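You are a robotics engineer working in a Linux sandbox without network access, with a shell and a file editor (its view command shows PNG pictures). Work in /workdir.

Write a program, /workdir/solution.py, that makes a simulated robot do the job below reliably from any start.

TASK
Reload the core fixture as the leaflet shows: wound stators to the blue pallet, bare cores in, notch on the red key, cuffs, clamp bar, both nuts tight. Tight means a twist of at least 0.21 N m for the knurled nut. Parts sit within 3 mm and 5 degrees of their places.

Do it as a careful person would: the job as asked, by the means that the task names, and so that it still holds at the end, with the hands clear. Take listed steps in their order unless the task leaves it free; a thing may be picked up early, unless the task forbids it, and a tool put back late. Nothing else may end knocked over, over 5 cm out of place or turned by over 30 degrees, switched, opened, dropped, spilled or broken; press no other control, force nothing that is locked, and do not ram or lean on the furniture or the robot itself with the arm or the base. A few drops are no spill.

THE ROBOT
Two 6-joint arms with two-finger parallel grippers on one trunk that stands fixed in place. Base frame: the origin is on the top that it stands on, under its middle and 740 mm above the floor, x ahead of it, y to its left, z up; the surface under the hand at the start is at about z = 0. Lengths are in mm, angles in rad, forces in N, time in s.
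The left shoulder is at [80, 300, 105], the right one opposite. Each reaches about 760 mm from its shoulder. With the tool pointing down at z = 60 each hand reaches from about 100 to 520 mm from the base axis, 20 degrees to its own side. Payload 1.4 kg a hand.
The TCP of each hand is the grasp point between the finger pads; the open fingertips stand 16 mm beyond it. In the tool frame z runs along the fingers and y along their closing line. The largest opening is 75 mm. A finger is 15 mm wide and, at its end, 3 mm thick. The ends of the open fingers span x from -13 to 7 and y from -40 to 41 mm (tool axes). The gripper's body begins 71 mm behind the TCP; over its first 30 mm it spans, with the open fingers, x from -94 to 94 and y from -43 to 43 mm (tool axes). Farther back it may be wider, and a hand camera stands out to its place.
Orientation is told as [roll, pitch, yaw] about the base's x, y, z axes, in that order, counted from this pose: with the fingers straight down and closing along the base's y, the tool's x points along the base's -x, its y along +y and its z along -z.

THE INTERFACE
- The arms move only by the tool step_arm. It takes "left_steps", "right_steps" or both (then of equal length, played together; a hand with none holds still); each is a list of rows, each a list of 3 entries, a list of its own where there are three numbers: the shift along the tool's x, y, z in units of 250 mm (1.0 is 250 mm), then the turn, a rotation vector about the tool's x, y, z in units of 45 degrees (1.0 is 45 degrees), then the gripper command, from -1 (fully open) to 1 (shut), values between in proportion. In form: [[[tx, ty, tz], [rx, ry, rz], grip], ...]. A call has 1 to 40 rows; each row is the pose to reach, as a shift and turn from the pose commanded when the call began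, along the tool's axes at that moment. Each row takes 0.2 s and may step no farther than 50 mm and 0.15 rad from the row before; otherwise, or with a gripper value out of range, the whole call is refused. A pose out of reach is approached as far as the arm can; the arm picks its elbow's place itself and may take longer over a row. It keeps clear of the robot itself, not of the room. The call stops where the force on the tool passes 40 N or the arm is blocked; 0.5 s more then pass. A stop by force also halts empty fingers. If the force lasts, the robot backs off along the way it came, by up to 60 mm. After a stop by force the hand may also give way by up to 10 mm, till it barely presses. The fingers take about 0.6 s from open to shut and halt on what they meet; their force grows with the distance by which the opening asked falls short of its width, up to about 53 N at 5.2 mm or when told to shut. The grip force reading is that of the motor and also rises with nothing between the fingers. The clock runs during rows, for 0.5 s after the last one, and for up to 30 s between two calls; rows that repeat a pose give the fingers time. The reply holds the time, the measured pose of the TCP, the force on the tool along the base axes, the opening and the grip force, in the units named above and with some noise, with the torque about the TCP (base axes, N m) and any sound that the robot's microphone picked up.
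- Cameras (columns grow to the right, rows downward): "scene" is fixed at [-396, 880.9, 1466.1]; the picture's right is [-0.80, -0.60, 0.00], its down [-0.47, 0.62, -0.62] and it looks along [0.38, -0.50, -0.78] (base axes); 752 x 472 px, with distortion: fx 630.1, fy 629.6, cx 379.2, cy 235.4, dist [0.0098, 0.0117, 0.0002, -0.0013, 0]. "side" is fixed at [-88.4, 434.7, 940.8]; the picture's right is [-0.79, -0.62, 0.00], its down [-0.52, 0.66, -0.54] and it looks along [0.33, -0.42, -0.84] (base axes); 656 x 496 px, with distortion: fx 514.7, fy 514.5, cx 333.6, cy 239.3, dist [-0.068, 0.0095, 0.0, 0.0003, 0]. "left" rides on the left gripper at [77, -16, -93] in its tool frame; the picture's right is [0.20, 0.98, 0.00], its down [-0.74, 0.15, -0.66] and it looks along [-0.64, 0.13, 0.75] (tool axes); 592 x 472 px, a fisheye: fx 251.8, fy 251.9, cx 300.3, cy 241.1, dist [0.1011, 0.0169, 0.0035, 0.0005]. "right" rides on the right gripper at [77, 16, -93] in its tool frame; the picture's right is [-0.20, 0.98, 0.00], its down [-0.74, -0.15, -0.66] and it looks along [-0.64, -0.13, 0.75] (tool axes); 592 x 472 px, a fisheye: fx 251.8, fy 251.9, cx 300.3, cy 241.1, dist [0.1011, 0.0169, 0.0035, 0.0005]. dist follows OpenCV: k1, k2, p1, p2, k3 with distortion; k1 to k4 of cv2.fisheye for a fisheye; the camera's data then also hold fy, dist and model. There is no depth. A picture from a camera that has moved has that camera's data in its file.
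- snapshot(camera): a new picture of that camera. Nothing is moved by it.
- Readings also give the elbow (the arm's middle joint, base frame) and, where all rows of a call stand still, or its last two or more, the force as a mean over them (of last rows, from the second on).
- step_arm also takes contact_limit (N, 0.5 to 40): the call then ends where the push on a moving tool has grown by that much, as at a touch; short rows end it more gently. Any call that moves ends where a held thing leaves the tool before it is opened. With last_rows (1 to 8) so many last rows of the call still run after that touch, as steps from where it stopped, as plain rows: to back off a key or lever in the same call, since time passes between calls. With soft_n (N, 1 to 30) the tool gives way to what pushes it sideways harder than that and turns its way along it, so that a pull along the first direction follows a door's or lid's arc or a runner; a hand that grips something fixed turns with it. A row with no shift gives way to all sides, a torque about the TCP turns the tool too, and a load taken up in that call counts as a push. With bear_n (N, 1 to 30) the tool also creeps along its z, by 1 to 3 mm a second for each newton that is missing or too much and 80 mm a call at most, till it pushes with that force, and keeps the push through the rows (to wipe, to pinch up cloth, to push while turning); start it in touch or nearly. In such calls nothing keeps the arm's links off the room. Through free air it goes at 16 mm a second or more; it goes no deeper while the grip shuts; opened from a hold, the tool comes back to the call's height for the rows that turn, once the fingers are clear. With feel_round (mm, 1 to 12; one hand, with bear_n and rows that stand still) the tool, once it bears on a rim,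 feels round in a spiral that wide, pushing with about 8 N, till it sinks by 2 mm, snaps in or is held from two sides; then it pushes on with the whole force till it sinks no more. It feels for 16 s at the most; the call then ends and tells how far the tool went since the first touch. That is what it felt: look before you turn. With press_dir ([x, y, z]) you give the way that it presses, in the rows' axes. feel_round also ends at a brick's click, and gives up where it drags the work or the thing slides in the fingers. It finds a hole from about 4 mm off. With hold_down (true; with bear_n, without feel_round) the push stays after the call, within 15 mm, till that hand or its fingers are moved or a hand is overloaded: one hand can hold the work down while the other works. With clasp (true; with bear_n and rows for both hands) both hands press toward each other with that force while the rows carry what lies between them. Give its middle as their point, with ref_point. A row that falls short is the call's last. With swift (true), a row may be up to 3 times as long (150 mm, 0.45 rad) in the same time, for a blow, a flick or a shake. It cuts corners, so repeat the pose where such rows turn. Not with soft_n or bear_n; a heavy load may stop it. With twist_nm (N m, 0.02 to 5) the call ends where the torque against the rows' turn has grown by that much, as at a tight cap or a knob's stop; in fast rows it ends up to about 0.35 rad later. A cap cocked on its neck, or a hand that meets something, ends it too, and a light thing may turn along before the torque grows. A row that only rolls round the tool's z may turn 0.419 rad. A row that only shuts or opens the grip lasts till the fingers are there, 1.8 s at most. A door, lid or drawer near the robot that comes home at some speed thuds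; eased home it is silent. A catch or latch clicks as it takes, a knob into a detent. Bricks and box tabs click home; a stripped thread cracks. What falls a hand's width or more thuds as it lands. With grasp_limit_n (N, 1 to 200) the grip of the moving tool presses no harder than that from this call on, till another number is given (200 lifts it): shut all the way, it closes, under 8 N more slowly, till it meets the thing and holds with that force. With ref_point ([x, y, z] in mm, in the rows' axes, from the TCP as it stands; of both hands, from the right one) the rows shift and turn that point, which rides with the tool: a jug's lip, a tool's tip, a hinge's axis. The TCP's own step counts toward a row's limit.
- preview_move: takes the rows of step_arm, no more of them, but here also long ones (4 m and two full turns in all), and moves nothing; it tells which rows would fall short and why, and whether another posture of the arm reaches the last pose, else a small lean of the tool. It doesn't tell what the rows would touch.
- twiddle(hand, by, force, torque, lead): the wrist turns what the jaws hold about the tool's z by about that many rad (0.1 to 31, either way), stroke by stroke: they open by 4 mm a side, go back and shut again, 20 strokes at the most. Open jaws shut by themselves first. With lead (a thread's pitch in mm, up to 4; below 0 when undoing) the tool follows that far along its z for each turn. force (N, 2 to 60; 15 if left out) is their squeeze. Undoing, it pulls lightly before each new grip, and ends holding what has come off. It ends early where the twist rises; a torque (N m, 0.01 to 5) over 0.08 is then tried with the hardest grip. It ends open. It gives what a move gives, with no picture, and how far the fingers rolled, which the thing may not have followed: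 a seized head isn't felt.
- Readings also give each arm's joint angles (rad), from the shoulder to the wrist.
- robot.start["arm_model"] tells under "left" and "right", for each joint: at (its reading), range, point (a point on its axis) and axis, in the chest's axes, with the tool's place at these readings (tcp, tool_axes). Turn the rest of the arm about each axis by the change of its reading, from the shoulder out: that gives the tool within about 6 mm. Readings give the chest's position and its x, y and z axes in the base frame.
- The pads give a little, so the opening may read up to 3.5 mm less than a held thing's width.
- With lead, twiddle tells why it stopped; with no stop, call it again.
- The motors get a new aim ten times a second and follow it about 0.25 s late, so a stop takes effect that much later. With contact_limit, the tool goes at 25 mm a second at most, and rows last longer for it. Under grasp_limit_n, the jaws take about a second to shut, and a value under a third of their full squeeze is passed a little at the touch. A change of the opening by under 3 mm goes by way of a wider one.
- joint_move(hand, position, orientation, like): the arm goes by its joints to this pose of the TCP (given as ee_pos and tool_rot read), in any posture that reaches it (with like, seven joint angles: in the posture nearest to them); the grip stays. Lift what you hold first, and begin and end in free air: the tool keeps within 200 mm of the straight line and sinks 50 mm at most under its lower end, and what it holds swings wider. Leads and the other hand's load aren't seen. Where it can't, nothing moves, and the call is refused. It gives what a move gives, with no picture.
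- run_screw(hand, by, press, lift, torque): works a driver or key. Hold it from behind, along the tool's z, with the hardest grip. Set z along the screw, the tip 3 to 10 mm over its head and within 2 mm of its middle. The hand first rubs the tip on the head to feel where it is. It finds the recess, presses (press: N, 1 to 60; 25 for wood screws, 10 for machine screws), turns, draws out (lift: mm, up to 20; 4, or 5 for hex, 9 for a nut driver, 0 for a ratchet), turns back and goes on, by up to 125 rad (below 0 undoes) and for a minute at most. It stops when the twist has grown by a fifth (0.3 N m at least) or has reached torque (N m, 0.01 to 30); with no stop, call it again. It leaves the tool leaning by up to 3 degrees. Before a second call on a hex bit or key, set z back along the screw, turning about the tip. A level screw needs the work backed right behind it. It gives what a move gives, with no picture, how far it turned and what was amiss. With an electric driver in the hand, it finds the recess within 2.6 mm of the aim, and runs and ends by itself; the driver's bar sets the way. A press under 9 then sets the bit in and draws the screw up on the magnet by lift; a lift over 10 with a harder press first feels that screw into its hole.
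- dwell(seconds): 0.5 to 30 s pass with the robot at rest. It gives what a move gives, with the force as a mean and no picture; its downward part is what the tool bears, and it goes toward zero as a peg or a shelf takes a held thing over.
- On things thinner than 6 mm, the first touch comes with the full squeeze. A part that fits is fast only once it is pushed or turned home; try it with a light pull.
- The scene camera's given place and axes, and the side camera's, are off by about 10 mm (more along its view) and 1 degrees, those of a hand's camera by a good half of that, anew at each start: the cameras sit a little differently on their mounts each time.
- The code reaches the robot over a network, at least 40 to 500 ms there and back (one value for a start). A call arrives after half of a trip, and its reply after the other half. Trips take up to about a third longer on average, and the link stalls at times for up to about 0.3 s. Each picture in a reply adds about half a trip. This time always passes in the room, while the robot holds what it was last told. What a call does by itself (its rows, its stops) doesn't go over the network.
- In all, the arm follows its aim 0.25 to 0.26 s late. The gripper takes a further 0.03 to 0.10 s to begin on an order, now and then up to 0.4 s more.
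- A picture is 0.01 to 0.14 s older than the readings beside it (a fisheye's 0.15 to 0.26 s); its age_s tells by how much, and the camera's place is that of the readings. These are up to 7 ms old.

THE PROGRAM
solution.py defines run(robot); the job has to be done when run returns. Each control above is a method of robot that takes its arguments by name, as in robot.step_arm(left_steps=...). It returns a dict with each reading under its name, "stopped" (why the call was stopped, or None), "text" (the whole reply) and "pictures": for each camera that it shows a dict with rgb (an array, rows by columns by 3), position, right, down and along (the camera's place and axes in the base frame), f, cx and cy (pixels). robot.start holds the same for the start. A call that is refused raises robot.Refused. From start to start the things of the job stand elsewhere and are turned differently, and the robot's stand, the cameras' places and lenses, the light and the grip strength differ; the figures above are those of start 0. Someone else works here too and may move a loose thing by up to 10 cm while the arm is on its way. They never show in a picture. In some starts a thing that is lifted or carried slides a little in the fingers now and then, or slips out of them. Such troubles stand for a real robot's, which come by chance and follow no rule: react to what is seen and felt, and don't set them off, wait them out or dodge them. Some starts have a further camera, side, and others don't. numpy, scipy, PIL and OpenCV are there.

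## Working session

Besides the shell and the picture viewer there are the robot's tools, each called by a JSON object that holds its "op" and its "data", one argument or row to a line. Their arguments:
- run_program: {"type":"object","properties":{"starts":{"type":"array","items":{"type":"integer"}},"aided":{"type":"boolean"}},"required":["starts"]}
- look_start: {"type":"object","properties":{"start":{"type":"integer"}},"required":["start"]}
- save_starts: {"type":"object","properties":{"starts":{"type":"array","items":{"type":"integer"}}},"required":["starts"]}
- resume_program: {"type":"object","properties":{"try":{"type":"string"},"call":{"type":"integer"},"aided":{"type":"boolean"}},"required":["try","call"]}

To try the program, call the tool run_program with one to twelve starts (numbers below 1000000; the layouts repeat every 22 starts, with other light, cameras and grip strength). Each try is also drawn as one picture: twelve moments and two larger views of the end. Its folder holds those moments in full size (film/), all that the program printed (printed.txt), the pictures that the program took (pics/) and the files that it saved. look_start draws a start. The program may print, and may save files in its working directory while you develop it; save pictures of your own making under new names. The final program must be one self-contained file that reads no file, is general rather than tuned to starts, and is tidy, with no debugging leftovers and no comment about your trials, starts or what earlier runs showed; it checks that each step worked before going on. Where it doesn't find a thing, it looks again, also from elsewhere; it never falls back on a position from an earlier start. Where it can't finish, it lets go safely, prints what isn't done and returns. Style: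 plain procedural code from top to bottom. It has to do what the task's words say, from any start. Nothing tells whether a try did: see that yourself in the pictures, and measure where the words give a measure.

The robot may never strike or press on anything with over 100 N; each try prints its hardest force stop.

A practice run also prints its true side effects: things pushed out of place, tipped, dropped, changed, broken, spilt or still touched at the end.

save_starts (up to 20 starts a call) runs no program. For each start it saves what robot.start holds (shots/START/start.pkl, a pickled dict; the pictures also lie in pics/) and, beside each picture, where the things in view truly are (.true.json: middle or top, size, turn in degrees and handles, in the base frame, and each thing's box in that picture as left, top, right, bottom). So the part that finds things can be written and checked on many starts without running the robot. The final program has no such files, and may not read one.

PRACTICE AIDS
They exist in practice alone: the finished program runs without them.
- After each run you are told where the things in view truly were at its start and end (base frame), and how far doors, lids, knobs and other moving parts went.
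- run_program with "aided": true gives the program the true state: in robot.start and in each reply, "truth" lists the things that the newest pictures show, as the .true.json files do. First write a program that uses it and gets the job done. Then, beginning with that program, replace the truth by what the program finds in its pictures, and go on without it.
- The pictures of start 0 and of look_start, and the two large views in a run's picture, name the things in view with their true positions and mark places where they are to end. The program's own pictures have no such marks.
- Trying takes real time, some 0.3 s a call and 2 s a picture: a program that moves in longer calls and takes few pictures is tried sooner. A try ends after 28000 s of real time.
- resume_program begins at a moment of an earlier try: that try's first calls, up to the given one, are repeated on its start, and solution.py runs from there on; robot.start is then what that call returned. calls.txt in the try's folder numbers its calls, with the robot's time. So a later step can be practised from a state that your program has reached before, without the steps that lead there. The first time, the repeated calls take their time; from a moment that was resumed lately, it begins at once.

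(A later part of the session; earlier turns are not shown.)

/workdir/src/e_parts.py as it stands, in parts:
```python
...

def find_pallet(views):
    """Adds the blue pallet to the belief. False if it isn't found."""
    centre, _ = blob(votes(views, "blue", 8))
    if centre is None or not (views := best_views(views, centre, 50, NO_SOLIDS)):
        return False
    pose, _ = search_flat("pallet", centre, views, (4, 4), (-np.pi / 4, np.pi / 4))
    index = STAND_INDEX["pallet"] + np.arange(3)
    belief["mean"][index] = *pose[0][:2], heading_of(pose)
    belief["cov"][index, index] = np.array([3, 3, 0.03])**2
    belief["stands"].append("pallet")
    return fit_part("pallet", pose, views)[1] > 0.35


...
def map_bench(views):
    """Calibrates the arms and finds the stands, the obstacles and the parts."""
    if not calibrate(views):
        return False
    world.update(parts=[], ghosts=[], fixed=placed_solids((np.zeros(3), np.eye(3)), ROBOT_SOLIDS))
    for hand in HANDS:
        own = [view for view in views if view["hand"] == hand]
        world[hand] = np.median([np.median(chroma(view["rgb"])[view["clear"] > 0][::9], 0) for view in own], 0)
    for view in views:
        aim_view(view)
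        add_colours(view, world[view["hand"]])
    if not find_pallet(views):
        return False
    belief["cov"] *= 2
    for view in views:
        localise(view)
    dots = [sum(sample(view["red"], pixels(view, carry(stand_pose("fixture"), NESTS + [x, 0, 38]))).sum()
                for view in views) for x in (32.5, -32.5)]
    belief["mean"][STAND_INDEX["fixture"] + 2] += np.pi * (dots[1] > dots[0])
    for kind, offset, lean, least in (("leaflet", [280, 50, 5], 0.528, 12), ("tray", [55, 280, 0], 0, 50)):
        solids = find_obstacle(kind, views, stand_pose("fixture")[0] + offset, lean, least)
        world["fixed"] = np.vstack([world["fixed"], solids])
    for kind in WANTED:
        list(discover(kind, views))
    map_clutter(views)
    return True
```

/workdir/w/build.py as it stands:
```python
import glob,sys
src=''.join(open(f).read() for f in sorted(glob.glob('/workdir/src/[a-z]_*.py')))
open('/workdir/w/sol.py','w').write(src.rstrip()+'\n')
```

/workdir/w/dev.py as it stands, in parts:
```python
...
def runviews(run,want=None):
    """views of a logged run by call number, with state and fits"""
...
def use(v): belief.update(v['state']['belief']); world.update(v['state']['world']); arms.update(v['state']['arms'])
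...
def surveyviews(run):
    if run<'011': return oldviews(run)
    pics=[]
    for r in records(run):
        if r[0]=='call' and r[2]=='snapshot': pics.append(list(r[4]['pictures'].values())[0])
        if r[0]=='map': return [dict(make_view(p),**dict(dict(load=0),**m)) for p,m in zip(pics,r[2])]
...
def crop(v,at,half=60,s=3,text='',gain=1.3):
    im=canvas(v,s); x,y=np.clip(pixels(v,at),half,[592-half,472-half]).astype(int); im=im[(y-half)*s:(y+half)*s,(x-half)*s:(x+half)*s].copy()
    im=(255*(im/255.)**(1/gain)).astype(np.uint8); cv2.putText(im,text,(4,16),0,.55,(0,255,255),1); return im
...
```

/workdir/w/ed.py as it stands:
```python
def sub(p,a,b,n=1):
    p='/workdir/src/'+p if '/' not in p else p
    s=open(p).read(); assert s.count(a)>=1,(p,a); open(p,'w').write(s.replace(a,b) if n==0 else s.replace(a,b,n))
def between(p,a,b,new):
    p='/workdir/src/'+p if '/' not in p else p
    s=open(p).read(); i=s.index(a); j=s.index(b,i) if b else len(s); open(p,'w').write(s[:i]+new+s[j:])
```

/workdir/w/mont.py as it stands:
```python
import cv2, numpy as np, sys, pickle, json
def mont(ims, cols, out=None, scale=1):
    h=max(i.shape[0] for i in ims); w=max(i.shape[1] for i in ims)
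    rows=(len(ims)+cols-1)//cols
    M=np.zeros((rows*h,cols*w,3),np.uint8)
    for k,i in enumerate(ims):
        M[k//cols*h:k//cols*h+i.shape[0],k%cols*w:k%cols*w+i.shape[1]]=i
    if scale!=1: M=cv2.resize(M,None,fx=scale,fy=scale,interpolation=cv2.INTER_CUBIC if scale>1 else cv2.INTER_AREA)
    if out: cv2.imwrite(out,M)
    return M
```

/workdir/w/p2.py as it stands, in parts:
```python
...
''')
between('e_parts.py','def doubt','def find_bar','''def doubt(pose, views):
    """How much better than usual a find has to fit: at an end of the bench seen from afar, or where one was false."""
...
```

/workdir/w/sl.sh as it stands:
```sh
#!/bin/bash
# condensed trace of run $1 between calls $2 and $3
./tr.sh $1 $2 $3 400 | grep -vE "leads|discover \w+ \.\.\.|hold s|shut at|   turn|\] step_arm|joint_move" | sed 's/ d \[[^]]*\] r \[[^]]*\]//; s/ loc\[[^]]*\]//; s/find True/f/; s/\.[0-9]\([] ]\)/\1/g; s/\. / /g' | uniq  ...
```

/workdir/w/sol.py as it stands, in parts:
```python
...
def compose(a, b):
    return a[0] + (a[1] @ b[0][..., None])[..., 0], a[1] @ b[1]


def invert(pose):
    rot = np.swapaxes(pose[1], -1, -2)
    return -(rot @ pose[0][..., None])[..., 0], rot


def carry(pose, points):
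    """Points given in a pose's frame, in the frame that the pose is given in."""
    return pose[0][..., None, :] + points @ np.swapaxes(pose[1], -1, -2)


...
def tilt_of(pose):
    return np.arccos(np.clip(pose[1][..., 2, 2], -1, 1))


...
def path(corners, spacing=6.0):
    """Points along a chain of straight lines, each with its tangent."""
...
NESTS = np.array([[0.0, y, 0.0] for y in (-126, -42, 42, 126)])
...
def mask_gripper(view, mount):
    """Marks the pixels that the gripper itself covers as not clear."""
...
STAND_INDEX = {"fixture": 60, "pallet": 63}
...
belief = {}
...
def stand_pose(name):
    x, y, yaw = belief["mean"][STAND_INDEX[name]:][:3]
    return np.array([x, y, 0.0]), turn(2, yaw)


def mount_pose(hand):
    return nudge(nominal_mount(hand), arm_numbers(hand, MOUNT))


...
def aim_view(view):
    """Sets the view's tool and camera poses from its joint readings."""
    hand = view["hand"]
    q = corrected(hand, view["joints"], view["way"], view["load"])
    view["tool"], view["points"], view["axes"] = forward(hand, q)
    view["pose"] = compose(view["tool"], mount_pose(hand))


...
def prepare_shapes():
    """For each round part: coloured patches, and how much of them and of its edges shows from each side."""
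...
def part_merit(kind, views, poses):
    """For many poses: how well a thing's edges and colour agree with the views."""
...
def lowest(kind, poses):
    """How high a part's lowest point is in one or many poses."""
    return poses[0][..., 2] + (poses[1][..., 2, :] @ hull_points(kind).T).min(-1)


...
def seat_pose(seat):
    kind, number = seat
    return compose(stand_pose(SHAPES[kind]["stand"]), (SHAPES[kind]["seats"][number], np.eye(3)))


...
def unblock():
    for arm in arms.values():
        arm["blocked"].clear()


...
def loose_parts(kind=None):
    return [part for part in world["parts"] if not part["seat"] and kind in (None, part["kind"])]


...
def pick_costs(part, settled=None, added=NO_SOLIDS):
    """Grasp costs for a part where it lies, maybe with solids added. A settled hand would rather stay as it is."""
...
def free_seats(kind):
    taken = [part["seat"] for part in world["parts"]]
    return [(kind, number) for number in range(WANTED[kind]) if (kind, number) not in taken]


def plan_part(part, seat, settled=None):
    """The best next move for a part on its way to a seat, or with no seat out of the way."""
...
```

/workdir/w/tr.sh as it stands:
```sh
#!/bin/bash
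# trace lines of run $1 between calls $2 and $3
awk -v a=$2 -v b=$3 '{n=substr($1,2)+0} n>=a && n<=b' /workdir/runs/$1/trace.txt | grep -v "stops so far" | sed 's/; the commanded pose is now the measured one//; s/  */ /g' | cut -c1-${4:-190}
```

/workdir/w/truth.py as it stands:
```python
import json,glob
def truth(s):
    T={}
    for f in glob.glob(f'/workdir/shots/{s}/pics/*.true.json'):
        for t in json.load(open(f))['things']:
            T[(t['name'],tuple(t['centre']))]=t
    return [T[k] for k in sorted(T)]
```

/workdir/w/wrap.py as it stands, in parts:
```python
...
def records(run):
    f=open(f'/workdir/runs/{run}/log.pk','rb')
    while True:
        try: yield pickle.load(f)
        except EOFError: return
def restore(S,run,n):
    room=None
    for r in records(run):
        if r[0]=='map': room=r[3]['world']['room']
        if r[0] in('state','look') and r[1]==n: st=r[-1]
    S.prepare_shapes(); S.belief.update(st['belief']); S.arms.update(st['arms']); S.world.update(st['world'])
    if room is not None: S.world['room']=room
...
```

```bash
cd /workdir/w; echo == 396; ./sl.sh 036_start396 225 390 125 | grep -v "examine [12]" | head -40; echo == 399;  ./sl.sh 036_start399 225 514 125 | grep -v "examine [12]" | awk '/SLIP cuff/{f=1} f' | head -36
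```

```text
== 396
[225] width 50.5
[231] wobble True [-0 -0 0] r[0 0 0] F [-3 3 1 ] w50.5
[234] SEATED cuff s0.84 [-0 -0 0] [-0 -0 0 ] T[244 46 58] y-82 t0
[234] plan bar [420 -87 -0] t0 y2 right c1 seat ('bar', 0) th0 
[237] f s0.91 t0 T[431 -88 16] y-88 t0
[237] plan bar [422 -87 0] t0 y2 right c-3 seat ('bar', 0) th0 
[240] width 21.1
[242] =====SLIP bar row 9
[243] STOPPED step_arm dev slip
[243] BRING FAILED
[245] SEARCH_NEAR
[248] discover bar [287 -55 0] t0 y-7 s0.43 T[322 -73 27] y-97 t63
[257] examine 3 [279 -55 -1] t1 y-7 s0.07 T[322 -73 27] y-97 t63
[257] INSPECTED bar False
[259] discover bar [279 -50 -0 ] t0 y-7 s0.35 T[322 -73 27] y-97 t63
[268] examine 3 [281 -51 4] t9 y-7 s0.23 T[322 -73 27] y-97 t63
[268] INSPECTED bar False
[270] SEARCH_BENCH
[279] discover bar [294 -67 0] t0 y-7 s0.34 T[322 -73 27] y-97 t63
[287] examine 3 [291 -69 -0] t8 y-7 s0.10 T[322 -73 27] y-97 t63
[287] INSPECTED bar False
[300] discover bar [262 -67 0] t0 y1 s0.54 T[322 -73 27] y-97 t63
[306] examine 3 [256 -66 4] t2 y0 s0.26 T[322 -73 27] y-97 t63
[306] INSPECTED bar True
[306] plan bar [256 -66 4] t2 y0 left c57 seat ('bar', 0) th0 
[306] MAKE_ROOM
[306] plan bar [256 -66 4] t2 y0 left c57 seat ('bar', 0) th0 
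[308] find False s0.10 t2 T[322 -73 27] y-97 t63
[308] SEARCH_NEAR
[314] SEARCH_BENCH
[336] discover bar [261 -67 0] t0 y1 s0.54 T[322 -73 27] y-97 t63
[342] examine 3 [256 -66 3] t2 y0 s0.24 T[322 -73 27] y-97 t63
[342] INSPECTED bar False
[351] discover bar [ 284 -155 0] t0 y-7 s0.39 T[322 -73 27] y-97 t63
[359] examine 3 [ 267 -114 -0 ] t0 y-7 s0.10 T[322 -73 27] y-97 t63
[359] INSPECTED bar False
[390] end 1172s real 65s cpu
== 399
[325] =====SLIP cuff row 8
[326] STOPPED step_arm dev slip
[326] BRING FAILED
[328] SEARCH_NEAR
[333] discover cuff [ 126 -273 8] t0 y148 s0.67 T[ 127 -278 9] y90 t180
[346] examine 3 [ 124 -276 8] t180 y148 s0.42 T[ 127 -278 9] y90 t180
[346] INSPECTED cuff True
[346] plan cuff [ 124 -276 8] t180 y148 right c209 seat None th2 [140 90 26] t103 y-138
[346] MAKE_ROOM
[346] plan cuff [ 124 -276 8] t180 y148 right c209 seat None th2 [140 90 26] t103 y-138
[346] MAKE_ROOM
[358] examine 3 [ 124 -275 8] t180 y148 s0.48 T[ 127 -278 9] y90 t180
[358] INSPECTED cuff True
[358] plan cuff [ 124 -275 8] t180 y148 right c198 seat None th2 [140 90 26] t103 y-138
[358] MAKE_ROOM
[358] plan cuff [ 124 -275 8] t180 y148 right c198 seat None th2 [140 90 26] t103 y-138
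[358] MAKE_ROOM
[366] INSPECTED cuff True
[366] plan cuff [ 123 -275 9] t180 y148 right c212 seat None th2 [140 90 26] t103 y-138
[366] MAKE_ROOM
[372] INSPECTED cuff True
[372] plan cuff [ 123 -276 8] t179 y148 right c186 seat None th2 [140 90 26] t103 y-138
[372] SEARCH_NEAR
[377] discover cuff [ 124 -275 8] t0 y159 s0.66 T[ 127 -278 9] y90 t180
[385] INSPECTED cuff True
[385] plan cuff [ 123 -275 9] t179 y159 right c174 seat None th2 [140 90 27] t103 y-100
[385] MAKE_ROOM
[385] plan cuff [ 123 -275 9] t179 y159 right c174 seat None th2 [140 90 27] t103 y-100
[385] MAKE_ROOM
[391] INSPECTED cuff True
[391] plan cuff [ 123 -276 8] t180 y159 right c210 seat None th2 [140 90 27] t103 y-100
[391] MAKE_ROOM
[391] plan cuff [ 123 -276 8] t180 y159 right c210 seat None th2 [140 90 27] t103 y-100
[391] MAKE_ROOM
[396] INSPECTED cuff True
[396] plan cuff [ 124 -276 7] t178 y159 right c199 seat None th2 [140 90 27] t103 y-100
```

```bash
cd /workdir/w; echo == 406; ./sl.sh 036_start406 100 330 125 | grep -v "examine [12]" | awk '/plan core/{f=1} f' | head -75
```

```text
== 406
[153] plan core [239 45 15] t0 y31 left c17 seat ('core', 3) th0 
[157] f s0.54 t0 T[245 43 17] y-61 t0
[157] plan core [239 48 14] t0 y30 left c10 seat ('core', 3) th0 
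[160] width 55.4
[166] wobble True [-0 0 -2] r[0 0 0] F [-0 0 -1] w55.4
[169] f s0.66 t24 T[244 32 23] y-89 t14
[169] NOT SEATED core s0.39 [-0 7 -5] [-5 0 9] T[244 32 23] y-89 t14
[169] plan core [239 37 24] t24 y1 left c19 seat ('core', 3) th0 
[179] examine 3 [237 35 23] t22 y0 s0.56 T[244 32 23] y-89 t14
[179] INSPECTED core True
[179] plan core [237 35 23] t22 y0 right c19 seat ('core', 3) th0 
[182] f s0.43 t14 T[244 32 23] y-89 t14
[182] plan core [238 35 23] t14 y5 right c17 seat ('core', 3) th0 
[185] width 55.4
[191] wobble True [-0 -1 -2] r[0 0 0] F [-3 -4 -4] w55.4
[194] find False s0.21 t0 T[250 40 22] y-100 t12
[194] NOT SEATED core s0.16 [-1 1 -0] [ -1 -0 -20] T[250 40 22] y-100 t12
[194] MAKE_ROOM
[194] plan core [239 33 42] t0 y1 left c3 seat ('core', 3) th0 
[201] examine 3 [244 43 20] t12 y-8 s0.51 T[250 40 22] y-100 t12
[201] INSPECTED core True
[201] plan core [244 43 20] t12 y-8 right c18 seat ('core', 3) th0 
[203] f s0.45 t0 T[250 40 22] y-100 t12
[203] plan core [246 49 13 ] t0 y-9 right c11 seat ('core', 3) th0 
[205] f s0.55 t4 T[250 40 22] y-100 t12
[205] plan core [246 49 13] t4 y-8 right c11 seat ('core', 3) th0 
[207] f s0.48 t0 T[250 40 22] y-100 t12
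[207] plan core [246 51 13] t0 y-8 right c11 seat ('core', 3) th0 
[209] f s0.49 t3 T[250 40 22] y-100 t12
[209] plan core [246 49 13] t3 y-8 right c12 seat ('core', 3) th0 
[212] width 55.2
[220] wobble True [-1 -1 -4] r[0 0 0] F [-2 -3 -3] w55.2
[223] f s0.30 t3 T[242 57 17] y-91 t0
[223] NOT SEATED core s0.16 [-1 0 0] [-1 -1 0 ] T[242 57 17] y-91 t0
[223] plan core [225 28 42] t3 y17 right c2 seat ('core', 3) th0 
[230] INSPECTED core False
[230] SEARCH_NEAR
[232] discover core [236 60 13] t0 y-0 s0.75 T[242 57 17] y-91 t0
[239] examine 3 [236 60 15] t2 y-1 s0.69 T[242 57 17] y-91 t0
[239] INSPECTED core True
[239] plan core [236 60 15] t2 y-1 right c13 seat ('core', 0) th0 
[241] f s0.49 t0 T[242 57 17] y-91 t0
[241] plan core [236 63 13 ] t0 y-1 right c6 seat ('core', 0) th0 
[243] f s0.56 t0 T[242 57 17] y-91 t0
[243] plan core [236 62 13] t0 y1 right c7 seat ('core', 0) th0 
[246] width 55.5
[252] wobble True [-1 -1 4] r[ 0 -1 -2] F [-2 0 3] w55.1
[259] wobble True [ 0 1 -0] r[0 0 0] F [-2 -1 -1] w55.1
[262] SEATED core s0.59 [ 0 0 -1] [ 0 -0 -0] T[ 245 -222 43] y-90 t0
[262] plan core [ 94 -101 11] t0 y29 left c6 seat ('core', 2) th0 
[265] f s0.50 t0 T[ 97 -101 13] y-63 t0
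[265] plan core [ 95 -100 12] t0 y28 left c2 seat ('core', 2) th0 
[269] width 55.4
[275] wobble True [ 2 -0 5] r[ 0 -2 0] F [-1 2 1] w55.4
[282] wobble True [-0 -1 4] r[-1 0 2] F [ 3 -10 4] w55.4
[289] wobble True [ 0 -0 5] r[-1 -1 1] F [-3 5 -1 ] w55.3
[296] wobble True [ 1 -1 5] r[ 0 -1 0] F [-1 0 2 ] w55.2
[297] SET_DOWN
[297] SPARE_GOAL
[304] f s0.53 t0 T[288 257 13] y-82 t0
[304] plan core [139 -8 12 ] t0 y-65 right c6 seat ('core', 1) th0 
[309] f s0.56 t0 T[144 -9 13] y-156 t0
[309] plan core [140 -7 11] t0 y-65 right c2 seat ('core', 1) th0 
[312] width 55.1
[318] wobble True [5 1 5] r[ 0 -2 0] F [-2 -0 3] w55.1
[325] wobble True [0 1 4] r[ 1 0 -2] F [-0 -2 2] w55.1
```

```bash
cd /workdir; cat src/d_calib.py; sed -n 157,162p w/dev.py; head -c 700 runs/036_start406/trace.txt
```

```text
# ---------------------------------------------------------------- calibration

# One Gaussian belief holds six numbers each for an arm's joint offsets, their play, their passing errors,
# the camera's place on the gripper and the place of the arm's foot, and then where the two stands are.
ARM_INDEX = {"right": 0, "left": 30}
OFFSET, PLAY, PASSING, MOUNT, FOOT = range(0, 30, 6)
STAND_INDEX = {"fixture": 60, "pallet": 63}
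PASSING_ERROR = 0.002
TRUST = 0.3
FLEX = np.array([0, 2, 1, 10, 10, 0]) * 1e-6
GRIPPER_MIDDLE, GRIPPER_WEIGHT = np.array([-30.0, 0.0, -110.0]), 10.0
belief = {}


def foot_point(hand):
    return np.array([60, 300 * SIDE[hand], 0])


def reset_belief():
    """The belief before any view. Both feet share the error of the trunk's stand."""
    arm_mean = np.r_[np.zeros(6), [-0.0012] * 6, np.zeros(16), -0.018, 0]
    arm_spread = np.r_[[0.035] * 6, [0.0012] * 6, [PASSING_ERROR] * 6, [0.7] * 3, [0.0025] * 3,
                       2, 3, 2, 0.004, 0.004, 0]
    shared = np.zeros((66, 6))
    for hand in HANDS:
        shared[ARM_INDEX[hand] + FOOT:][:6] = lever(foot_point(hand))
    belief["mean"] = np.r_[arm_mean, arm_mean, 245, -40, 0, 280, -330, 0]
    belief["cov"] = (np.diag(np.r_[arm_spread, arm_spread, 25, 130, 0.07, 100, 200, 0.3]**2 + 1e-10)
                     + shared * np.array([0, 0, 3, 0.006, 0.009, 0])**2 @ shared.T)
    belief["joints"] = {hand: np.zeros(6) for hand in HANDS}
    belief["stands"] = ["fixture"]


def arm_numbers(hand, first):
    return belief["mean"][ARM_INDEX[hand] + first:][:6]


def stand_pose(name):
    x, y, yaw = belief["mean"][STAND_INDEX[name]:][:3]
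    return np.array([x, y, 0.0]), turn(2, yaw)


def mount_pose(hand):
    return nudge(nominal_mount(hand), arm_numbers(hand, MOUNT))


def readings_pose(hand):
    """The frame in which an arm's readings are given."""
    return compose(nudge((foot_point(hand), np.eye(3)), arm_numbers(hand, FOOT)), (-foot_point(hand), np.eye(3)))


def forward(hand, q):
    """The tool's pose at one or many sets of true joint angles, and a point and the axis of each joint."""
    frame, (tool, points, axes) = readings_pose(hand), chain(hand, q)
    return compose(frame, tool), carry(frame, points), axes @ frame[1].T


def inverse(hand, pose):
    return chain_angles(hand, compose(invert(readings_pose(hand)), pose))


def jacobian(hand, q, point):
    """How a point of the tool frame shifts, and the tool turns, as each joint turns."""
    tool, points, axes = forward(hand, q)
    return np.vstack([cross(axes, tool[0] + tool[1] @ point - points).T, axes.T])


def joint_error(hand, q, way, load):
    """True less read joint angles, given the way in which each joint moved last and the weight in the hand."""
    weight = GRIPPER_WEIGHT + load
    flex = FLEX * weight * jacobian(hand, q, GRIPPER_MIDDLE * GRIPPER_WEIGHT / weight)[2]
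    return arm_numbers(hand, OFFSET) + arm_numbers(hand, PLAY) * way + arm_numbers(hand, PASSING) - flex


def corrected(hand, joints, way, load):
    return joints + joint_error(hand, joints + arm_numbers(hand, OFFSET), way, load)


def aim_view(view):
    """Sets the view's tool and camera poses from its joint readings."""
    hand = view["hand"]
    q = corrected(hand, view["joints"], view["way"], view["load"])
    view["tool"], view["points"], view["axes"] = forward(hand, q)
    view["pose"] = compose(view["tool"], mount_pose(hand))


def stand_basis(view, name, centre):
    """How a stand seems to shift at the centre, and to turn, for a change of each number of the belief."""
    joints = np.vstack([cross(view["axes"], centre - view["points"]).T, view["axes"].T])
    mount = lever(centre - view["pose"][0]) @ np.kron(np.eye(2), view["tool"][1])
    foot = lever(centre - foot_point(view["hand"]))
    basis = np.zeros((6, len(belief["mean"])))
    basis[:, ARM_INDEX[view["hand"]]:][:, :30] = -np.hstack([joints, joints * view["way"], joints, mount, foot])
    basis[:, STAND_INDEX[name]:][:, :3] = lever(centre - stand_pose(name)[0])[:, [0, 1, 5]]
    return basis


def fit_mount(hand, views):
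    """Finds the camera's place on the gripper from the outline of the open fingers."""
    view = dict(views[0], pose=nominal_mount(hand))
    for key in ("edge", "flow"):
        view[key] = np.mean([v[key] for v in views], 0, dtype=np.float32)
    chains = [finger_points(np.array(chain), sign, view["width"])
              for sign, finger in zip((-SIDE[hand], SIDE[hand]), FINGER_EDGES) for chain in finger]
    edges = np.vstack([path(chain, 2.0) for chain in chains])
    factor = np.zeros((6, 6))
    factor[:3, :3], factor[3:, 3:] = view["pose"][1] * [7, 7, 16], 0.01 * np.eye(3)
    shifts = np.random.default_rng(0).normal(size=(32000, 6)) * [1, 1, 1, 0, 0, 0] @ factor.T
    (shift, _), _ = evolve(lambda poses: edge_merit(view, poses, edges[::2]).sum(1),
                           nudge((np.zeros(3), np.eye(3)), shifts), np.diag([1.5] * 3 + [0] * 3), 6)
    step, prior = np.r_[-shift, 0, 0, 0], np.linalg.inv(factor @ factor.T)
    for reach in (3, 2, 2, 1.5, 1, 1, 1):
        view["pose"] = nudge(nominal_mount(hand), step)
        info, pull, seen, hits = match_edges(view, edges[:, :3], edges[:, 3:], view["pose"][0], reach)
        step -= np.linalg.solve(info + prior, pull + prior @ step)
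    arm_numbers(hand, MOUNT)[:] = step
    return hits / max(seen, 1)


def shown_edges(view, name, solids):
    """The points and tangents of a stand's edges that a view should show."""
    cover = np.vstack([solids] + [solids_of(other, stand_pose(other)) for other in belief["stands"]])
    edges = np.hstack(placed_edges(stand_pose(name), SHAPES[name]["edges"]))
    edges = edges[sample(view["clear"], pixels(view, edges[:, :3])) > 0]
    return edges[~hidden(edges[:, :3], view["pose"][0], cover)]


def search_stands(view, probes, count):
    """The middle of some edge points and its pose in the camera's frame, searched as widely as it is in doubt."""
    centre = probes[:, :3].mean(0)
    basis, probes = stand_basis(view, "fixture", centre), probes - np.r_[centre, 0, 0, 0]
    factor = np.linalg.cholesky(1.5 * basis @ belief["cov"] @ basis.T + np.diag([3, 3, 3, 0.008, 0.008, 0.008])**2)
    poses = nudge((centre, np.eye(3)), np.random.default_rng(0).normal(size=(count, 6)) @ factor.T)
    spread = np.minimum(0.5 * norm(factor), [3, 3, 5, 0.03, 0.03, 0.02])
    pose, _ = evolve(lambda poses: edge_merit(view, poses, probes).sum(1),
                     poses, np.diag(spread), 7, min(400, count // 8))
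    return centre, compose(invert(view["pose"]), pose)


def fit_belief(view, solids, found=None):
    """The belief that fits the stands' edges best, starting at a found pose or else at the present belief."""
    start, prior = belief["mean"], np.linalg.inv(belief["cov"])
    fixture = stand_pose("fixture")
    for reach in (0, 0, 0) * bool(found) + (3, 2, 1.5, 1, 1):
        info, pull, seen, hits = prior.copy(), prior @ (start - belief["mean"]), 0, 0
        for name in belief["stands"] if reach else ["fixture"]:
            if reach:
                edges, centre = shown_edges(view, name, solids), stand_pose(name)[0]
                weight, push, count, good = match_edges(view, edges[:, :3], edges[:, 3:], centre, reach)
                seen, hits = seen + count, hits + good
            else:
                centre, rot = compose(compose(stand_pose(name), invert(fixture)), (found[0], np.eye(3)))
                weight = np.diag([10, 10, 3, 1e4, 1e5, 1e5])
                push = weight @ difference(compose(view["pose"], found[1]), (centre, rot))
            basis = stand_basis(view, name, centre)
            info, pull = info + TRUST * basis.T @ weight @ basis, pull + TRUST * basis.T @ push
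        belief["mean"] = belief["mean"] + np.linalg.solve(info, pull)
        aim_view(view)
    mean, belief["mean"] = belief["mean"], start
    aim_view(view)
    return dict(mean=mean, info=info, seen=seen, hits=hits, surprise=(mean - start) @ prior @ (mean - start))


def localise(view, solids=NO_SOLIDS, wide=0, keep=True):
    """Corrects the belief by the fixture and the pallet in a view. Gives how many edge points fit."""
    hand, fade = view["hand"], np.ones(len(belief["mean"]))
    fade[ARM_INDEX[hand] + PASSING:][:6] = 0.9 * np.exp(-norm(view["joints"] - belief["joints"][hand]))
    belief["joints"][hand] = view["joints"]
    belief["mean"] = belief["mean"] * fade
    belief["cov"] = belief["cov"] * np.outer(fade, fade) + np.diag(1 - fade**2) * PASSING_ERROR**2
    aim_view(view)
    if wide:
        probes = np.hstack(placed_edges(stand_pose("fixture"), SHAPES["fixture"]["probes"]))
        fit = fit_belief(view, solids, search_stands(view, probes, wide))
    else:
        fit = fit_belief(view, solids)
        probes = np.vstack([shown_edges(view, name, solids) for name in belief["stands"]])
        if len(probes) > 80 and fit["hits"] < 0.7 * fit["seen"]:
            other = fit_belief(view, solids, search_stands(view, probes[::1 + len(probes) // 170], 1600))
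            fit = max(fit, other, key=lambda option: option["hits"] - option["surprise"])
    good = fit["hits"] > max(25, 0.4 * fit["seen"]) + fit["surprise"]
    if good and keep:
        belief.update(mean=fit["mean"], cov=np.linalg.inv(fit["info"]))
        aim_view(view)
    return fit["hits"] * good


def calibrate(views):
    """Calibrates both arms from the survey's views, the one that shows the fixture best first."""
    for hand in HANDS:
        own = [view for view in views if view["hand"] == hand]
        if fit_mount(hand, [view for view in own if view["width"] > 70]) < 0.6:
            return False
        for view in own:
            mask_gripper(view, mount_pose(hand))
            aim_view(view)
    for hand in HANDS:
        facing = [view for view in views if view["hand"] == hand and abs(view["tool"][0][1]) < 190]
        hits = [localise(view, wide=12000, keep=False) for view in facing]
        if max(hits) < 200 or not localise(facing[np.argmax(hits)], wide=12000):
            return False
        for k in np.argsort(hits)[-2::-1]:
            localise(facing[k], wide=3200)
    return True


def surveyviews(run):
    if run<'011': return oldviews(run)
    pics=[]
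    for r in records(run):
        if r[0]=='call' and r[2]=='snapshot': pics.append(list(r[4]['pictures'].values())[0])
        if r[0]=='map': return [dict(make_view(p),**dict(dict(load=0),**m)) for p,m in zip(pics,r[2])]
[40] map True 117s stator[141.  82.  26.]0.65; stator[ 336. -276.   32.]0.63; stator[307. -76.  31.]0.57; stator[ 384. -459.   30.]0.51; core[140.  -8.  12.]0.73; core[240.  45.  15.]0.72; core[  94. -102.   12.]0.62; core[122. 190.   8.]0.47; cuff[ 341. -169.    8.]0.80; cuff[ 163. -219.    8.]0.77; cuff[ 355. -320.   13.]0.76; cuff[460. 118.   7.]0.66; bar[ 445. -186.    0.]0.92; nut[ 428. -422.   10.]0.71; nut[ 315. -236.    9.]0.69
[40] plan stator [ 383.5 -459.3   30. ] t15 y80 right c6 seat ('stator', 0) th0.2 
[40] plan stator [ 383.5 -459.3   30. ] t15 y80 right c6 seat ('stator', 0) th0.2 
[42]    leads 0.58
[42]  find True s0.64 d [ 0.2  1.1 -0.2] r [ 0.2 -1.7 -0. ] t13 loc[269. 16
```

View /workdir/runs/036_start406/film.png

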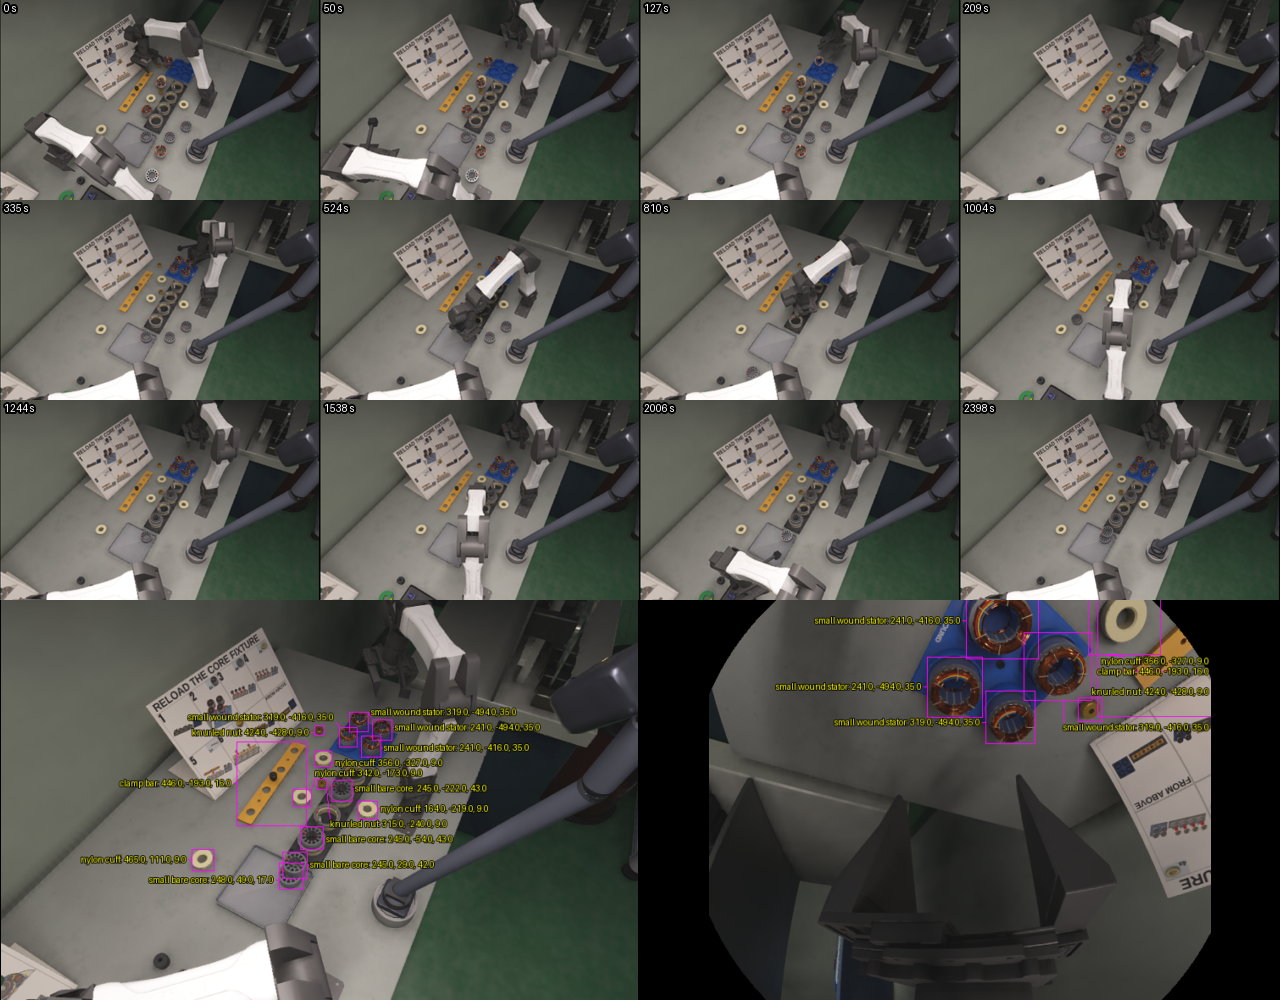

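```bash
cd /workdir/w; cat > t91.py <<'E'
import os; os.environ['OPENBLAS_NUM_THREADS']='1'
import sys,glob,time
from dev import *
import sol as S, wrap
np.set_printoptions(precision=0,suppress=True)
S.prepare_shapes()
runs=[os.path.basename(d) for d in sorted(glob.glob('/workdir/runs/03[256]*'))][int(sys.argv[1])::2]
for run in runs:
    V=surveyviews(run)
    for r in wrap.records(run):
        if r[0]=='map': S.belief.update(r[3]['belief']); break
    for v in V: S.aim_view(v); S.mask_gripper(v,S.mount_pose(v['hand']))
    poses=S.compose(S.stand_pose('fixture'),(np.arange(-2,3)[:,None]*[0,84.,0],np.tile(np.eye(3),(5,1,1))))
    m=S.part_merit('fixture',V,poses)
    print(run,S.stand_pose('fixture')[0][:2],m,'ratio %.2f'%(m[2]/np.delete(m,2).max()),flush=True)
E
python t91.py 0 > o1.txt 2>&1 & python t91.py 1 > o2.txt 2>&1; wait; sort o1.txt o2.txt; grep -n "def edge_merit" -A14 ../src/c_vision.py
```

```text
032_start377 [239. -78.] [198. 280. 381. 299. 229.] ratio 1.27
032_start381 [ 234. -187.] [167. 235. 344. 258. 221.] ratio 1.34
032_start383 [198.  68.] [246. 299. 375. 272. 188.] ratio 1.25
032_start385 [237. 124.] [239. 279. 331. 220. 138.] ratio 1.19
035_start386 [240. -79.] [183. 254. 342. 281. 222.] ratio 1.22
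035_start387 [247. -82.] [181. 261. 351. 270. 208.] ratio 1.30
035_start388 [ 243. -175.] [146. 211. 320. 274. 235.] ratio 1.17
035_start389 [241.  69.] [260. 313. 380. 279. 187.] ratio 1.21
035_start390 [250.  29.] [234. 308. 380. 279. 206.] ratio 1.23
035_start391 [243.  22.] [240. 300. 369. 291. 207.] ratio 1.23
035_start392 [248. -79.] [190. 270. 376. 296. 240.] ratio 1.27
035_start393 [228. 117.] [232. 275. 324. 215. 134.] ratio 1.18
035_start394 [236. -80.] [177. 257. 355. 292. 237.] ratio 1.22
035_start395 [ 240. -180.] [149. 211. 320. 263. 238.] ratio 1.22
036_start396 [235. -80.] [196. 278. 382. 296. 234.] ratio 1.29
036_start397 [240. -87.] [188. 257. 346. 260. 184.] ratio 1.33
036_start398 [234. -80.] [197. 257. 362. 268. 207.] ratio 1.35
036_start399 [241. -77.] [179. 262. 357. 287. 226.] ratio 1.24
036_start400 [234. -80.] [211. 297. 409. 312. 248.] ratio 1.31
036_start401 [243.  14.] [232. 287. 356. 266. 193.] ratio 1.24
036_start402 [246. -25.] [216. 290. 364. 265. 175.] ratio 1.26
036_start403 [ 234. -186.] [170. 241. 352. 264. 224.] ratio 1.33
036_start404 [234. 123.] [236. 257. 309. 188. 103.] ratio 1.20
036_start405 [198.  68.] [237. 281. 351. 246. 169.] ratio 1.25
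036_start406 [242. -93.] [224. 325. 280. 236. 152.] ratio 0.86
036_start408 [239. -80.] [198. 272. 359. 290. 226.] ratio 1.24
159:def edge_merit(view, poses, probes):
160-    """For many poses: how well each probe lies along an edge of the picture."""
161-    points, tangents = placed_edges([part.astype(np.float32) for part in compose(invert(view["pose"]), poses)],
162-                                    probes.astype(np.float32))
163-    spots = project(view, points)
164-    merit = (sample(view["flow"], spots) * across(project(view, points + tangents) - spots)).sum(-1) / 1000
165-    return merit * sample(view["clear"], spots)
166-
167-
168-def evolve(merit, poses, spread, rounds, size=400):
169-    """The best pose found by varying the better ones less and less. The spread is a 6 x 6 factor."""
170-    random = np.random.default_rng(0)
171-    scores = np.concatenate([merit((poses[0][k:k + 2000], poses[1][k:k + 2000]))
172-                             for k in range(0, len(poses[0]), 2000)])
173-    for k in range(rounds):
```

```bash
cd /workdir/w; cat > p3.py <<'E'
from ed import *
sub('e_parts.py','''def find_pallet(views):''','''def count_nests(views):
    """The nests look alike, so the fixture may have been placed a nest or two off. All views together settle that."""
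    shifts = np.arange(-2, 3)[:, None] * (NESTS[1] - NESTS[0])
    poses = compose(stand_pose("fixture"), (shifts, np.tile(np.eye(3), (len(shifts), 1, 1))))
    belief["mean"][STAND_INDEX["fixture"]:][:2] = poses[0][part_merit("fixture", views, poses).argmax(), :2]


def find_pallet(views):''')
sub('e_parts.py','''    if not find_pallet(views):''','''    count_nests(views)
    if not find_pallet(views):''')
E
python p3.py; python build.py; echo == 402; ./sl.sh 036_start402 225 420 125 | grep -v "examine [12]" | awk '/plan nut/{f=1} f' | grep -v "^.* f s" | head -50; echo == 404; ./sl.sh 036_start404 225 620 125 | grep -v "examine [12]" | awk '/plan nut/{f=1} f' | tail -32
```

```text
== 402
[230] plan nut [ 146 -115 8] t0 y46 right c5 seat ('nut', 0) th0 
[232] plan nut [ 146 -115 9] t0 y46 right c0 seat ('nut', 0) th0 
[235] width 26.1
[237] =====SLIP nut row 5
[238] STOPPED step_arm dev slip
[238] BRING FAILED
[240] SEARCH_NEAR
[243] discover nut [ 71 -109 9] t0 y23 s0.76 T[ 63 -109 9] y-133 t180
[249] examine 3 [ 66 -108 8] t179 y23 s0.46 T[ 63 -109 9] y-133 t180
[249] INSPECTED nut True
[249] plan nut [ 66 -108 8] t179 y23 right c56 seat None th2 [150 140 15] t103 y22
[249] MAKE_ROOM
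[249] plan nut [ 66 -108 8] t179 y23 right c56 seat None th2 [150 140 15] t103 y22
[251] plan nut [ 67 -108 7] t179 y23 right c227 seat None th3 [ 420 -460 16] t132 y-135
[251] plan nut [ 616 -221 10 ] t0 y109 right c21 seat None th0 [ 460 -440 9.] t0 y100
[254] plan nut [ 615 -221 9] t0 y109 right c16 seat None th0 [ 460 -440 9.] t0 y100
[258] width 26.8
[259] SET_DOWN
[265] plan nut [ 458 -439 9] t0 y100 right c1 seat ('nut', 0) th0 
[267] plan nut [ 458 -439 9] t0 y100 right c-4 seat ('nut', 0) th0 
[270] width 26.4
[272] =====SLIP nut row 5
[273] STOPPED step_arm dev slip
[273] BRING FAILED
[275] SEARCH_NEAR
[278] discover nut [ 407 -351 9] t0 y-62 s0.73 T[ 397 -362 9] y-127 t180
[284] examine 3 [ 407 -352 8] t180 y-62 s0.64 T[ 397 -362 9] y-127 t180
[284] INSPECTED nut True
[284] plan nut [ 407 -352 8] t180 y-62 right c58 seat None th2 [ 400 -500 15] t103 y-51
[284] MAKE_ROOM
[284] plan nut [ 407 -352 8] t180 y-62 right c58 seat None th2 [ 400 -500 15] t103 y-51
[286] plan nut [ 406 -353 7] t179 y-62 right c236 seat None th3 [ 440 -440 16] t132 y19
[286] plan nut [ 67 -108 7] t179 y23 right c228 seat None th3 [ 460 -420 16] t132 y-95
[286] MAKE_ROOM
[293] examine 3 [ 65 -108 7] t180 y23 s0.66 T[ 63 -109 9] y-133 t180
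[293] INSPECTED nut True
[293] plan nut [ 65 -108 7] t180 y23 right c228 seat None th3 [ 460 -420 16] t132 y-95
[293] MAKE_ROOM
[293] plan nut [ 406 -353 7] t179 y-62 right c236 seat None th3 [ 440 -440 16] t132 y19
[293] MAKE_ROOM
[298] INSPECTED nut True
[298] plan nut [ 407 -352 8] t180 y-62 right c59 seat None th2 [ 400 -500 15] t103 y135
[300] plan nut [ 407 -352 9] t179 y-62 right c52 seat None th2 [ 400 -500 15] t103 y135
[303] width 26.7
[304] SET_DOWN
[305] =====SLIP nut row 13
[306] STOPPED step_arm dev slip
[306] BRING FAILED
[308] SEARCH_NEAR
[311] discover nut [ 446 -319 9] t0 y20 s0.70 T[ 439 -327 9] y-157 t180
== 404
[537] examine 3 [ 454 -276 8 ] t179 y82 s0.66 T[ 458 -282 9] y-162 t180
[537] INSPECTED nut True
[537] plan nut [ 454 -276 8 ] t179 y82 right c44 seat None th2 [ 460 -380 14] t97 y134
[539] f s0.59 t180 T[ 458 -282 9] y-162 t180
[539] plan nut [ 454 -276 9 ] t180 y82 right c43 seat None th2 [ 460 -380 15] t103 y118
[544] width 26.8
[545] SET_DOWN
[551] f s0.81 t90 T[ 471 -384 14] y170 t90
[551] plan nut [ 469 -377 14] t90 y171 right c23 seat None th1 [120 50 10] t11 y90
[557] examine 3 [ 468 -378 14] t90 y168 s0.60 T[ 471 -384 14] y170 t90
[557] INSPECTED nut True
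[557] plan nut [ 468 -378 14] t90 y168 right c23 seat None th1 [120 50 10] t11 y90
[559] f s0.38 t90 T[ 471 -384 14] y170 t90
[559] plan nut [ 468 -377 14] t90 y170 right c18 seat None th1 [120 50 10] t11 y90
[562] width 26.3
[563] SET_DOWN
[569] f s0.70 t0 T[131 51 9] y-66 t0
[569] plan nut [122 51 9 ] t0 y90 left c1 seat ('nut', 1) th0 
[578] examine 3 [122 51 9] t0 y90 s0.81 T[131 51 9] y-66 t0
[578] INSPECTED nut True
[578] plan nut [122 51 9] t0 y90 left c1 seat ('nut', 1) th0 
[581] f s0.65 t0 T[131 51 9] y-66 t0
[581] plan nut [122 50 9] t0 y90 left c-4 seat ('nut', 1) th0 
[584] width 26.1
[586] =====SLIP nut row 3
[587] STOPPED step_arm dev slip
[587] BRING FAILED
[589] SEARCH_NEAR
[592] discover nut [138 62 9 ] t0 y73 s0.81 T[148 62 9] y-52 t0
[600] examine 3 [138 62 9 ] t0 y73 s0.78 T[148 62 9] y-52 t0
[600] INSPECTED nut True
[601] end 1943s real 158s cpu
```

```bash
cd /workdir/w; echo == 405; ./sl.sh 036_start405 150 760 125 | grep -v "examine [12]" | awk '/SLIP core/{f=1} f' | grep -v "^.* f s" | grep -v INSPECTED | uniq | head -64; grep -n "force" ../runs/036_start405/trace.txt | cut -c1-220
```

```text
== 405
[178] =====SLIP core row 23
[179] STOPPED step_arm dev slip
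[179] BRING FAILED
[181] SEARCH_NEAR
[186] discover core [257 402 12] t0 y-165 s0.76 T[244 405 17] y107 t0
[192] examine 3 [257 401 15] t1 y-163 s0.72 T[244 405 17] y107 t0
[192] plan core [257 401 15] t1 y-163 left c2 seat ('core', 3) th0 
[194] plan core [258 401 14] t0 y-164 left c-3 seat ('core', 3) th0 
[197] width 55.3
[203] wobble True [ 0 0 -0] r[0 0 0] F [-1 0 -1] w55.3
[206] SEATED core s0.54 [-0 0 -0] [-0 0 -0] T[195 196 43] y-90 t0
[206] plan core [465 269 13] t0 y-90 left c7 seat ('core', 1) th0 
[208] plan core [464 270 11] t0 y-90 left c2 seat ('core', 1) th0 
[211] width 55.5
[213] =====SLIP core row 18
[214] STOPPED step_arm dev slip
[214] BRING FAILED
[216] SEARCH_NEAR
[223] SEARCH_BENCH
[285] plan core [ 26 130 12 ] t0 y-165 right c13 seat ('core', 2) th0 
[287] plan core [ 26 131 11] t0 y-165 right c8 seat ('core', 2) th0 
[290] width 55.1
[296] wobble True [-0 -1 -1] r[0 0 0] F [-3 -4 -3] w55.1
[299] SEATED core s0.58 [-0 -0 -1 ] [-1 1 0] T[195 112 43] y-89 t0
[299] SEARCH_BENCH
[359] plan core [191 298 15] t0 y-130 left c19 seat ('core', 0) th0 
[362] plan core [191 298 13] t0 y-130 left c16 seat ('core', 0) th0 
[364] plan core [190 299 14 ] t0 y-130 left c15 seat ('core', 0) th0 
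[368] width 57.6
[371] PICK FAILED
[371] SEARCH_BENCH
[414] discover core [201 45 29] t90 y-5 s0.33 T[195 28 46] y-177 t92
[440] plan core [191 298 14 ] t0 y-129 left c22 seat None th0 [430 490 12] t0 y130
[447] examine 3 [192 298 16] t1 y-129 s0.58 T[181 300 17] y143 t0
[447] plan core [192 298 16] t1 y-129 left c24 seat ('core', 1) th0 
[449] plan core [192 298 14] t0 y-128 left c26 seat ('core', 1) th0 
[451] plan core [192 298 14] t0 y-128 left c26 seat ('core', 1) th0 
[459] width 55.5
[465] wobble True [-11 -14 34] r[-7 2 -2] F [-4 8 15] w55.5
[474] wobble True [ -7 -13 37] r[-8 4 0] F [-1 7 16 ] w55.5
[482] STOPPED step_arm stopped in row 7 (left hand): the force on the tool passed its limit at 40 N (the readings are from af
[482] wobble False [11 -1 53] r[-8 4 7] F None w55.5
[489] wobble True [ 6 -6 45] r[-3 8 5] F [ 0 8 26] w55.5
[490] SET_DOWN
[490] SPARE_GOAL
[497] MAKE_ROOM
[497] SEARCH_BENCH
[560] plan core [360 491 11] t0 y64 left c2 seat ('core', 1) th0 
[567] examine 3 [360 492 11] t0 y64 s0.60 T[344 499 13] y-24 t0
[567] plan core [360 492 11] t0 y64 left c2 seat ('core', 1) th0 
[569] plan core [361 492 11] t0 y65 left c-3 seat ('core', 1) th0 
[572] width 54.9
[578] wobble True [-6 -4 36] r[-4 1 0] F [-1 6 20] w55.5
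[583] STOPPED step_arm stopped in row 12 (left hand): the force on the tool passed its limit at 40 N (the readings are from a
[583] BRING FAILED
[589] wobble True [-12 -11 36] r[-7 4 0] F [-2 9 15] w55.8
[598] wobble True [-14 -10 37] r[-6 6 1] F [-3 4 11] w55.8
[599] SET_DOWN
[599] SPARE_GOAL
[608] SEARCH_BENCH
[671] plan core [434 494 11] t0 y82 left c1 seat ('core', 0) th0 
[678] examine 3 [434 494 11] t1 y82 s0.52 T[418 504 13] y-5 t0
[678] plan core [434 494 11] t1 y82 left c1 seat ('core', 0) th0 
[680] plan core [434 494 11] t0 y82 left c-4 seat ('core', 0) th0 
287:[482] STOPPED step_arm stopped in row 7 (left hand): the force on the tool passed its limit at 40 N (the readings are from after the stop); the commanded pose is now the measured one
288:[482] step_arm stops so far: 1, the hardest at 40 N | stopped in row 7 (left hand): the force on the tool passed its limit at 40 N (the readings are from after the stop); the commanded pose is now the measured one
402:[583] STOPPED step_arm stopped in row 12 (left hand): the force on the tool passed its limit at 40 N (the readings are from after the stop); the commanded pose is now the measured one
403:[583] step_arm stops so far: 2, the hardest at 40 N | stopped in row 12 (left hand): the force on the tool passed its limit at 40 N (the readings are from after the stop); the commanded pose is now the measured one
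```

```bash
cd /workdir/w; cat > r399.py <<'E'
import sol as S, wrap, numpy as np, sys
np.set_printoptions(precision=1,suppress=True,linewidth=200)
for run,kind,n0 in (('036_start399','cuff',346),('036_start402','nut',251),('036_start402','nut',286),('036_start402','nut',293),('035_start390','core',310)):
    n=[r[1] for r in wrap.records(run) if r[0]=='state' and r[2]==kind and r[1]>=n0][0]
    wrap.restore(S,run,n); S.unblock()
    for p in S.loose_parts(kind):
        picks=S.pick_costs(p); seat=S.free_seats(kind)[0]
        print(run,n,p['pose'][0],'t%.0f'%np.degrees(S.tilt_of(p['pose'])),'low %.1f'%S.lowest(kind,p['pose']),{h:round(float(picks[h].min())) for h in S.HANDS},'plan %.0f'%S.plan_part(p,seat)['cost'])
        print('   by pitch',np.minimum(*[picks[h].min(0) for h in S.HANDS])[:32].clip(0,999).round().astype(int))
E
python r399.py
```

```text
036_start399 346 [ 124.  -276.     8.9] t180 low 0.4 {'right': 129, 'left': 408} plan 209
   by pitch [129 143 192 191 165 408 999 999 999 999 999 999 999 999 999 999 999 999 999 999 999 999 999 999 999 999 999 999 999 999 999 999]Traceback (most recent call last):
  File "/workdir/w/r399.py", line 8, in <module>
    print(run,n,p['pose'][0],'t%.0f'%np.degrees(S.tilt_of(p['pose'])),'low %.1f'%S.lowest(kind,p['pose']),{h:round(float(picks[h].min())) for h in S.HANDS},'plan %.0f'%S.plan_part(p,seat)['cost'])
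                                                                                                             ~~~~~^^^^^^^^^^^^^^^^^^^^^^^
OverflowError: cannot convert float infinity to integer
```

```bash
cd /workdir/w; cat > r390.py <<'E'
import os; os.environ['OPENBLAS_NUM_THREADS']='1'
from dev import *
import sol as S, wrap, numpy as np, sys
np.set_printoptions(precision=2,suppress=True,linewidth=200)
run='035_start390'
for n in (313,338):
    wrap.restore(S,run,n); S.unblock()
    p=S.loose_parts('core')[0]; seat=S.free_seats('core')[0]
    picks=S.pick_costs(p); plan=S.plan_part(p,seat)
    tool=S.compose(p['pose'],S.invert(plan['hold']))
    print(n,'part',p['pose'][0]-S.seat_pose(seat)[0]*[1,1,0],'axis',p['pose'][1][:,2],{h:picks[h].min().round(1) for h in S.HANDS},'plan',plan['cost'].round(),plan['hand'],'tool y',tool[1][:,1],'z',tool[1][:,2])
    print('  tips',S.carry(tool,np.array([[3,35,16],[3,-35,16],[3,28,16],[3,-28,16.]]))-S.seat_pose(seat)[0]*[1,1,0])
    c=picks[plan['hand']]; print('  by yaw',c.min(1).clip(0,999).round().astype(int))
V=runviews(run,{304,307,310,313,324,338}|set(range(302,311)))
ims=[]
for n,v in V.items():
    use(v); ims.append(crop(v,S.seat_pose(('core',0))[0],70,2,str(n)))
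V=runviews('036_start405',set(range(216,240))|{414})
for n,v in V.items():
    use(v); ims.append(crop(v,S.seat_pose(('core',1))[0],70,2,'405:%d'%n))
ims=ims[:16]; ims+=[ims[0]*0]*(-len(ims)%4)
cv2.imwrite('a.png',np.vstack([np.hstack(ims[i:i+4]) for i in range(0,len(ims),4)]))
E
python r390.py
```

```text
313 part [ 0.41 -0.13 47.08] axis [0.85 0.36 0.39] {'right': np.float64(14.2), 'left': np.float64(11.9)} plan 33.0 right tool y [-0.53  0.55  0.64] z [-0.47  0.44 -0.77]
  tips [[-18.92  21.55  66.91]
 [ 18.37 -17.21  22.11]
 [-15.19  17.68  62.43]
 [ 14.64 -13.34  26.59]]
  by yaw [999 999 999 999 999 999 999 999 999 999 138  53  28  27  18  20  17  15  22  14  15  22 106 999 999 999 999 999 110  40 999 999 999 999 999 999]
338 part [ 0.76  0.45 46.62] axis [0.89 0.38 0.26] {'right': np.float64(14.2), 'left': np.float64(13.3)} plan 35.0 right tool y [-0.45  0.57  0.69] z [-0.5   0.48 -0.72]
  tips [[-15.65  23.02  68.11]
 [ 15.59 -16.58  19.57]
 [-12.53  19.06  63.26]
 [ 12.46 -12.62  24.42]]
  by yaw [999 999 999 999 999 999 999 999 999 482  83  39  23  27  22  16  26  18  21  14  18  26 999 999 999 999 999 999  50 999 999 999 999 999 999 999]
```

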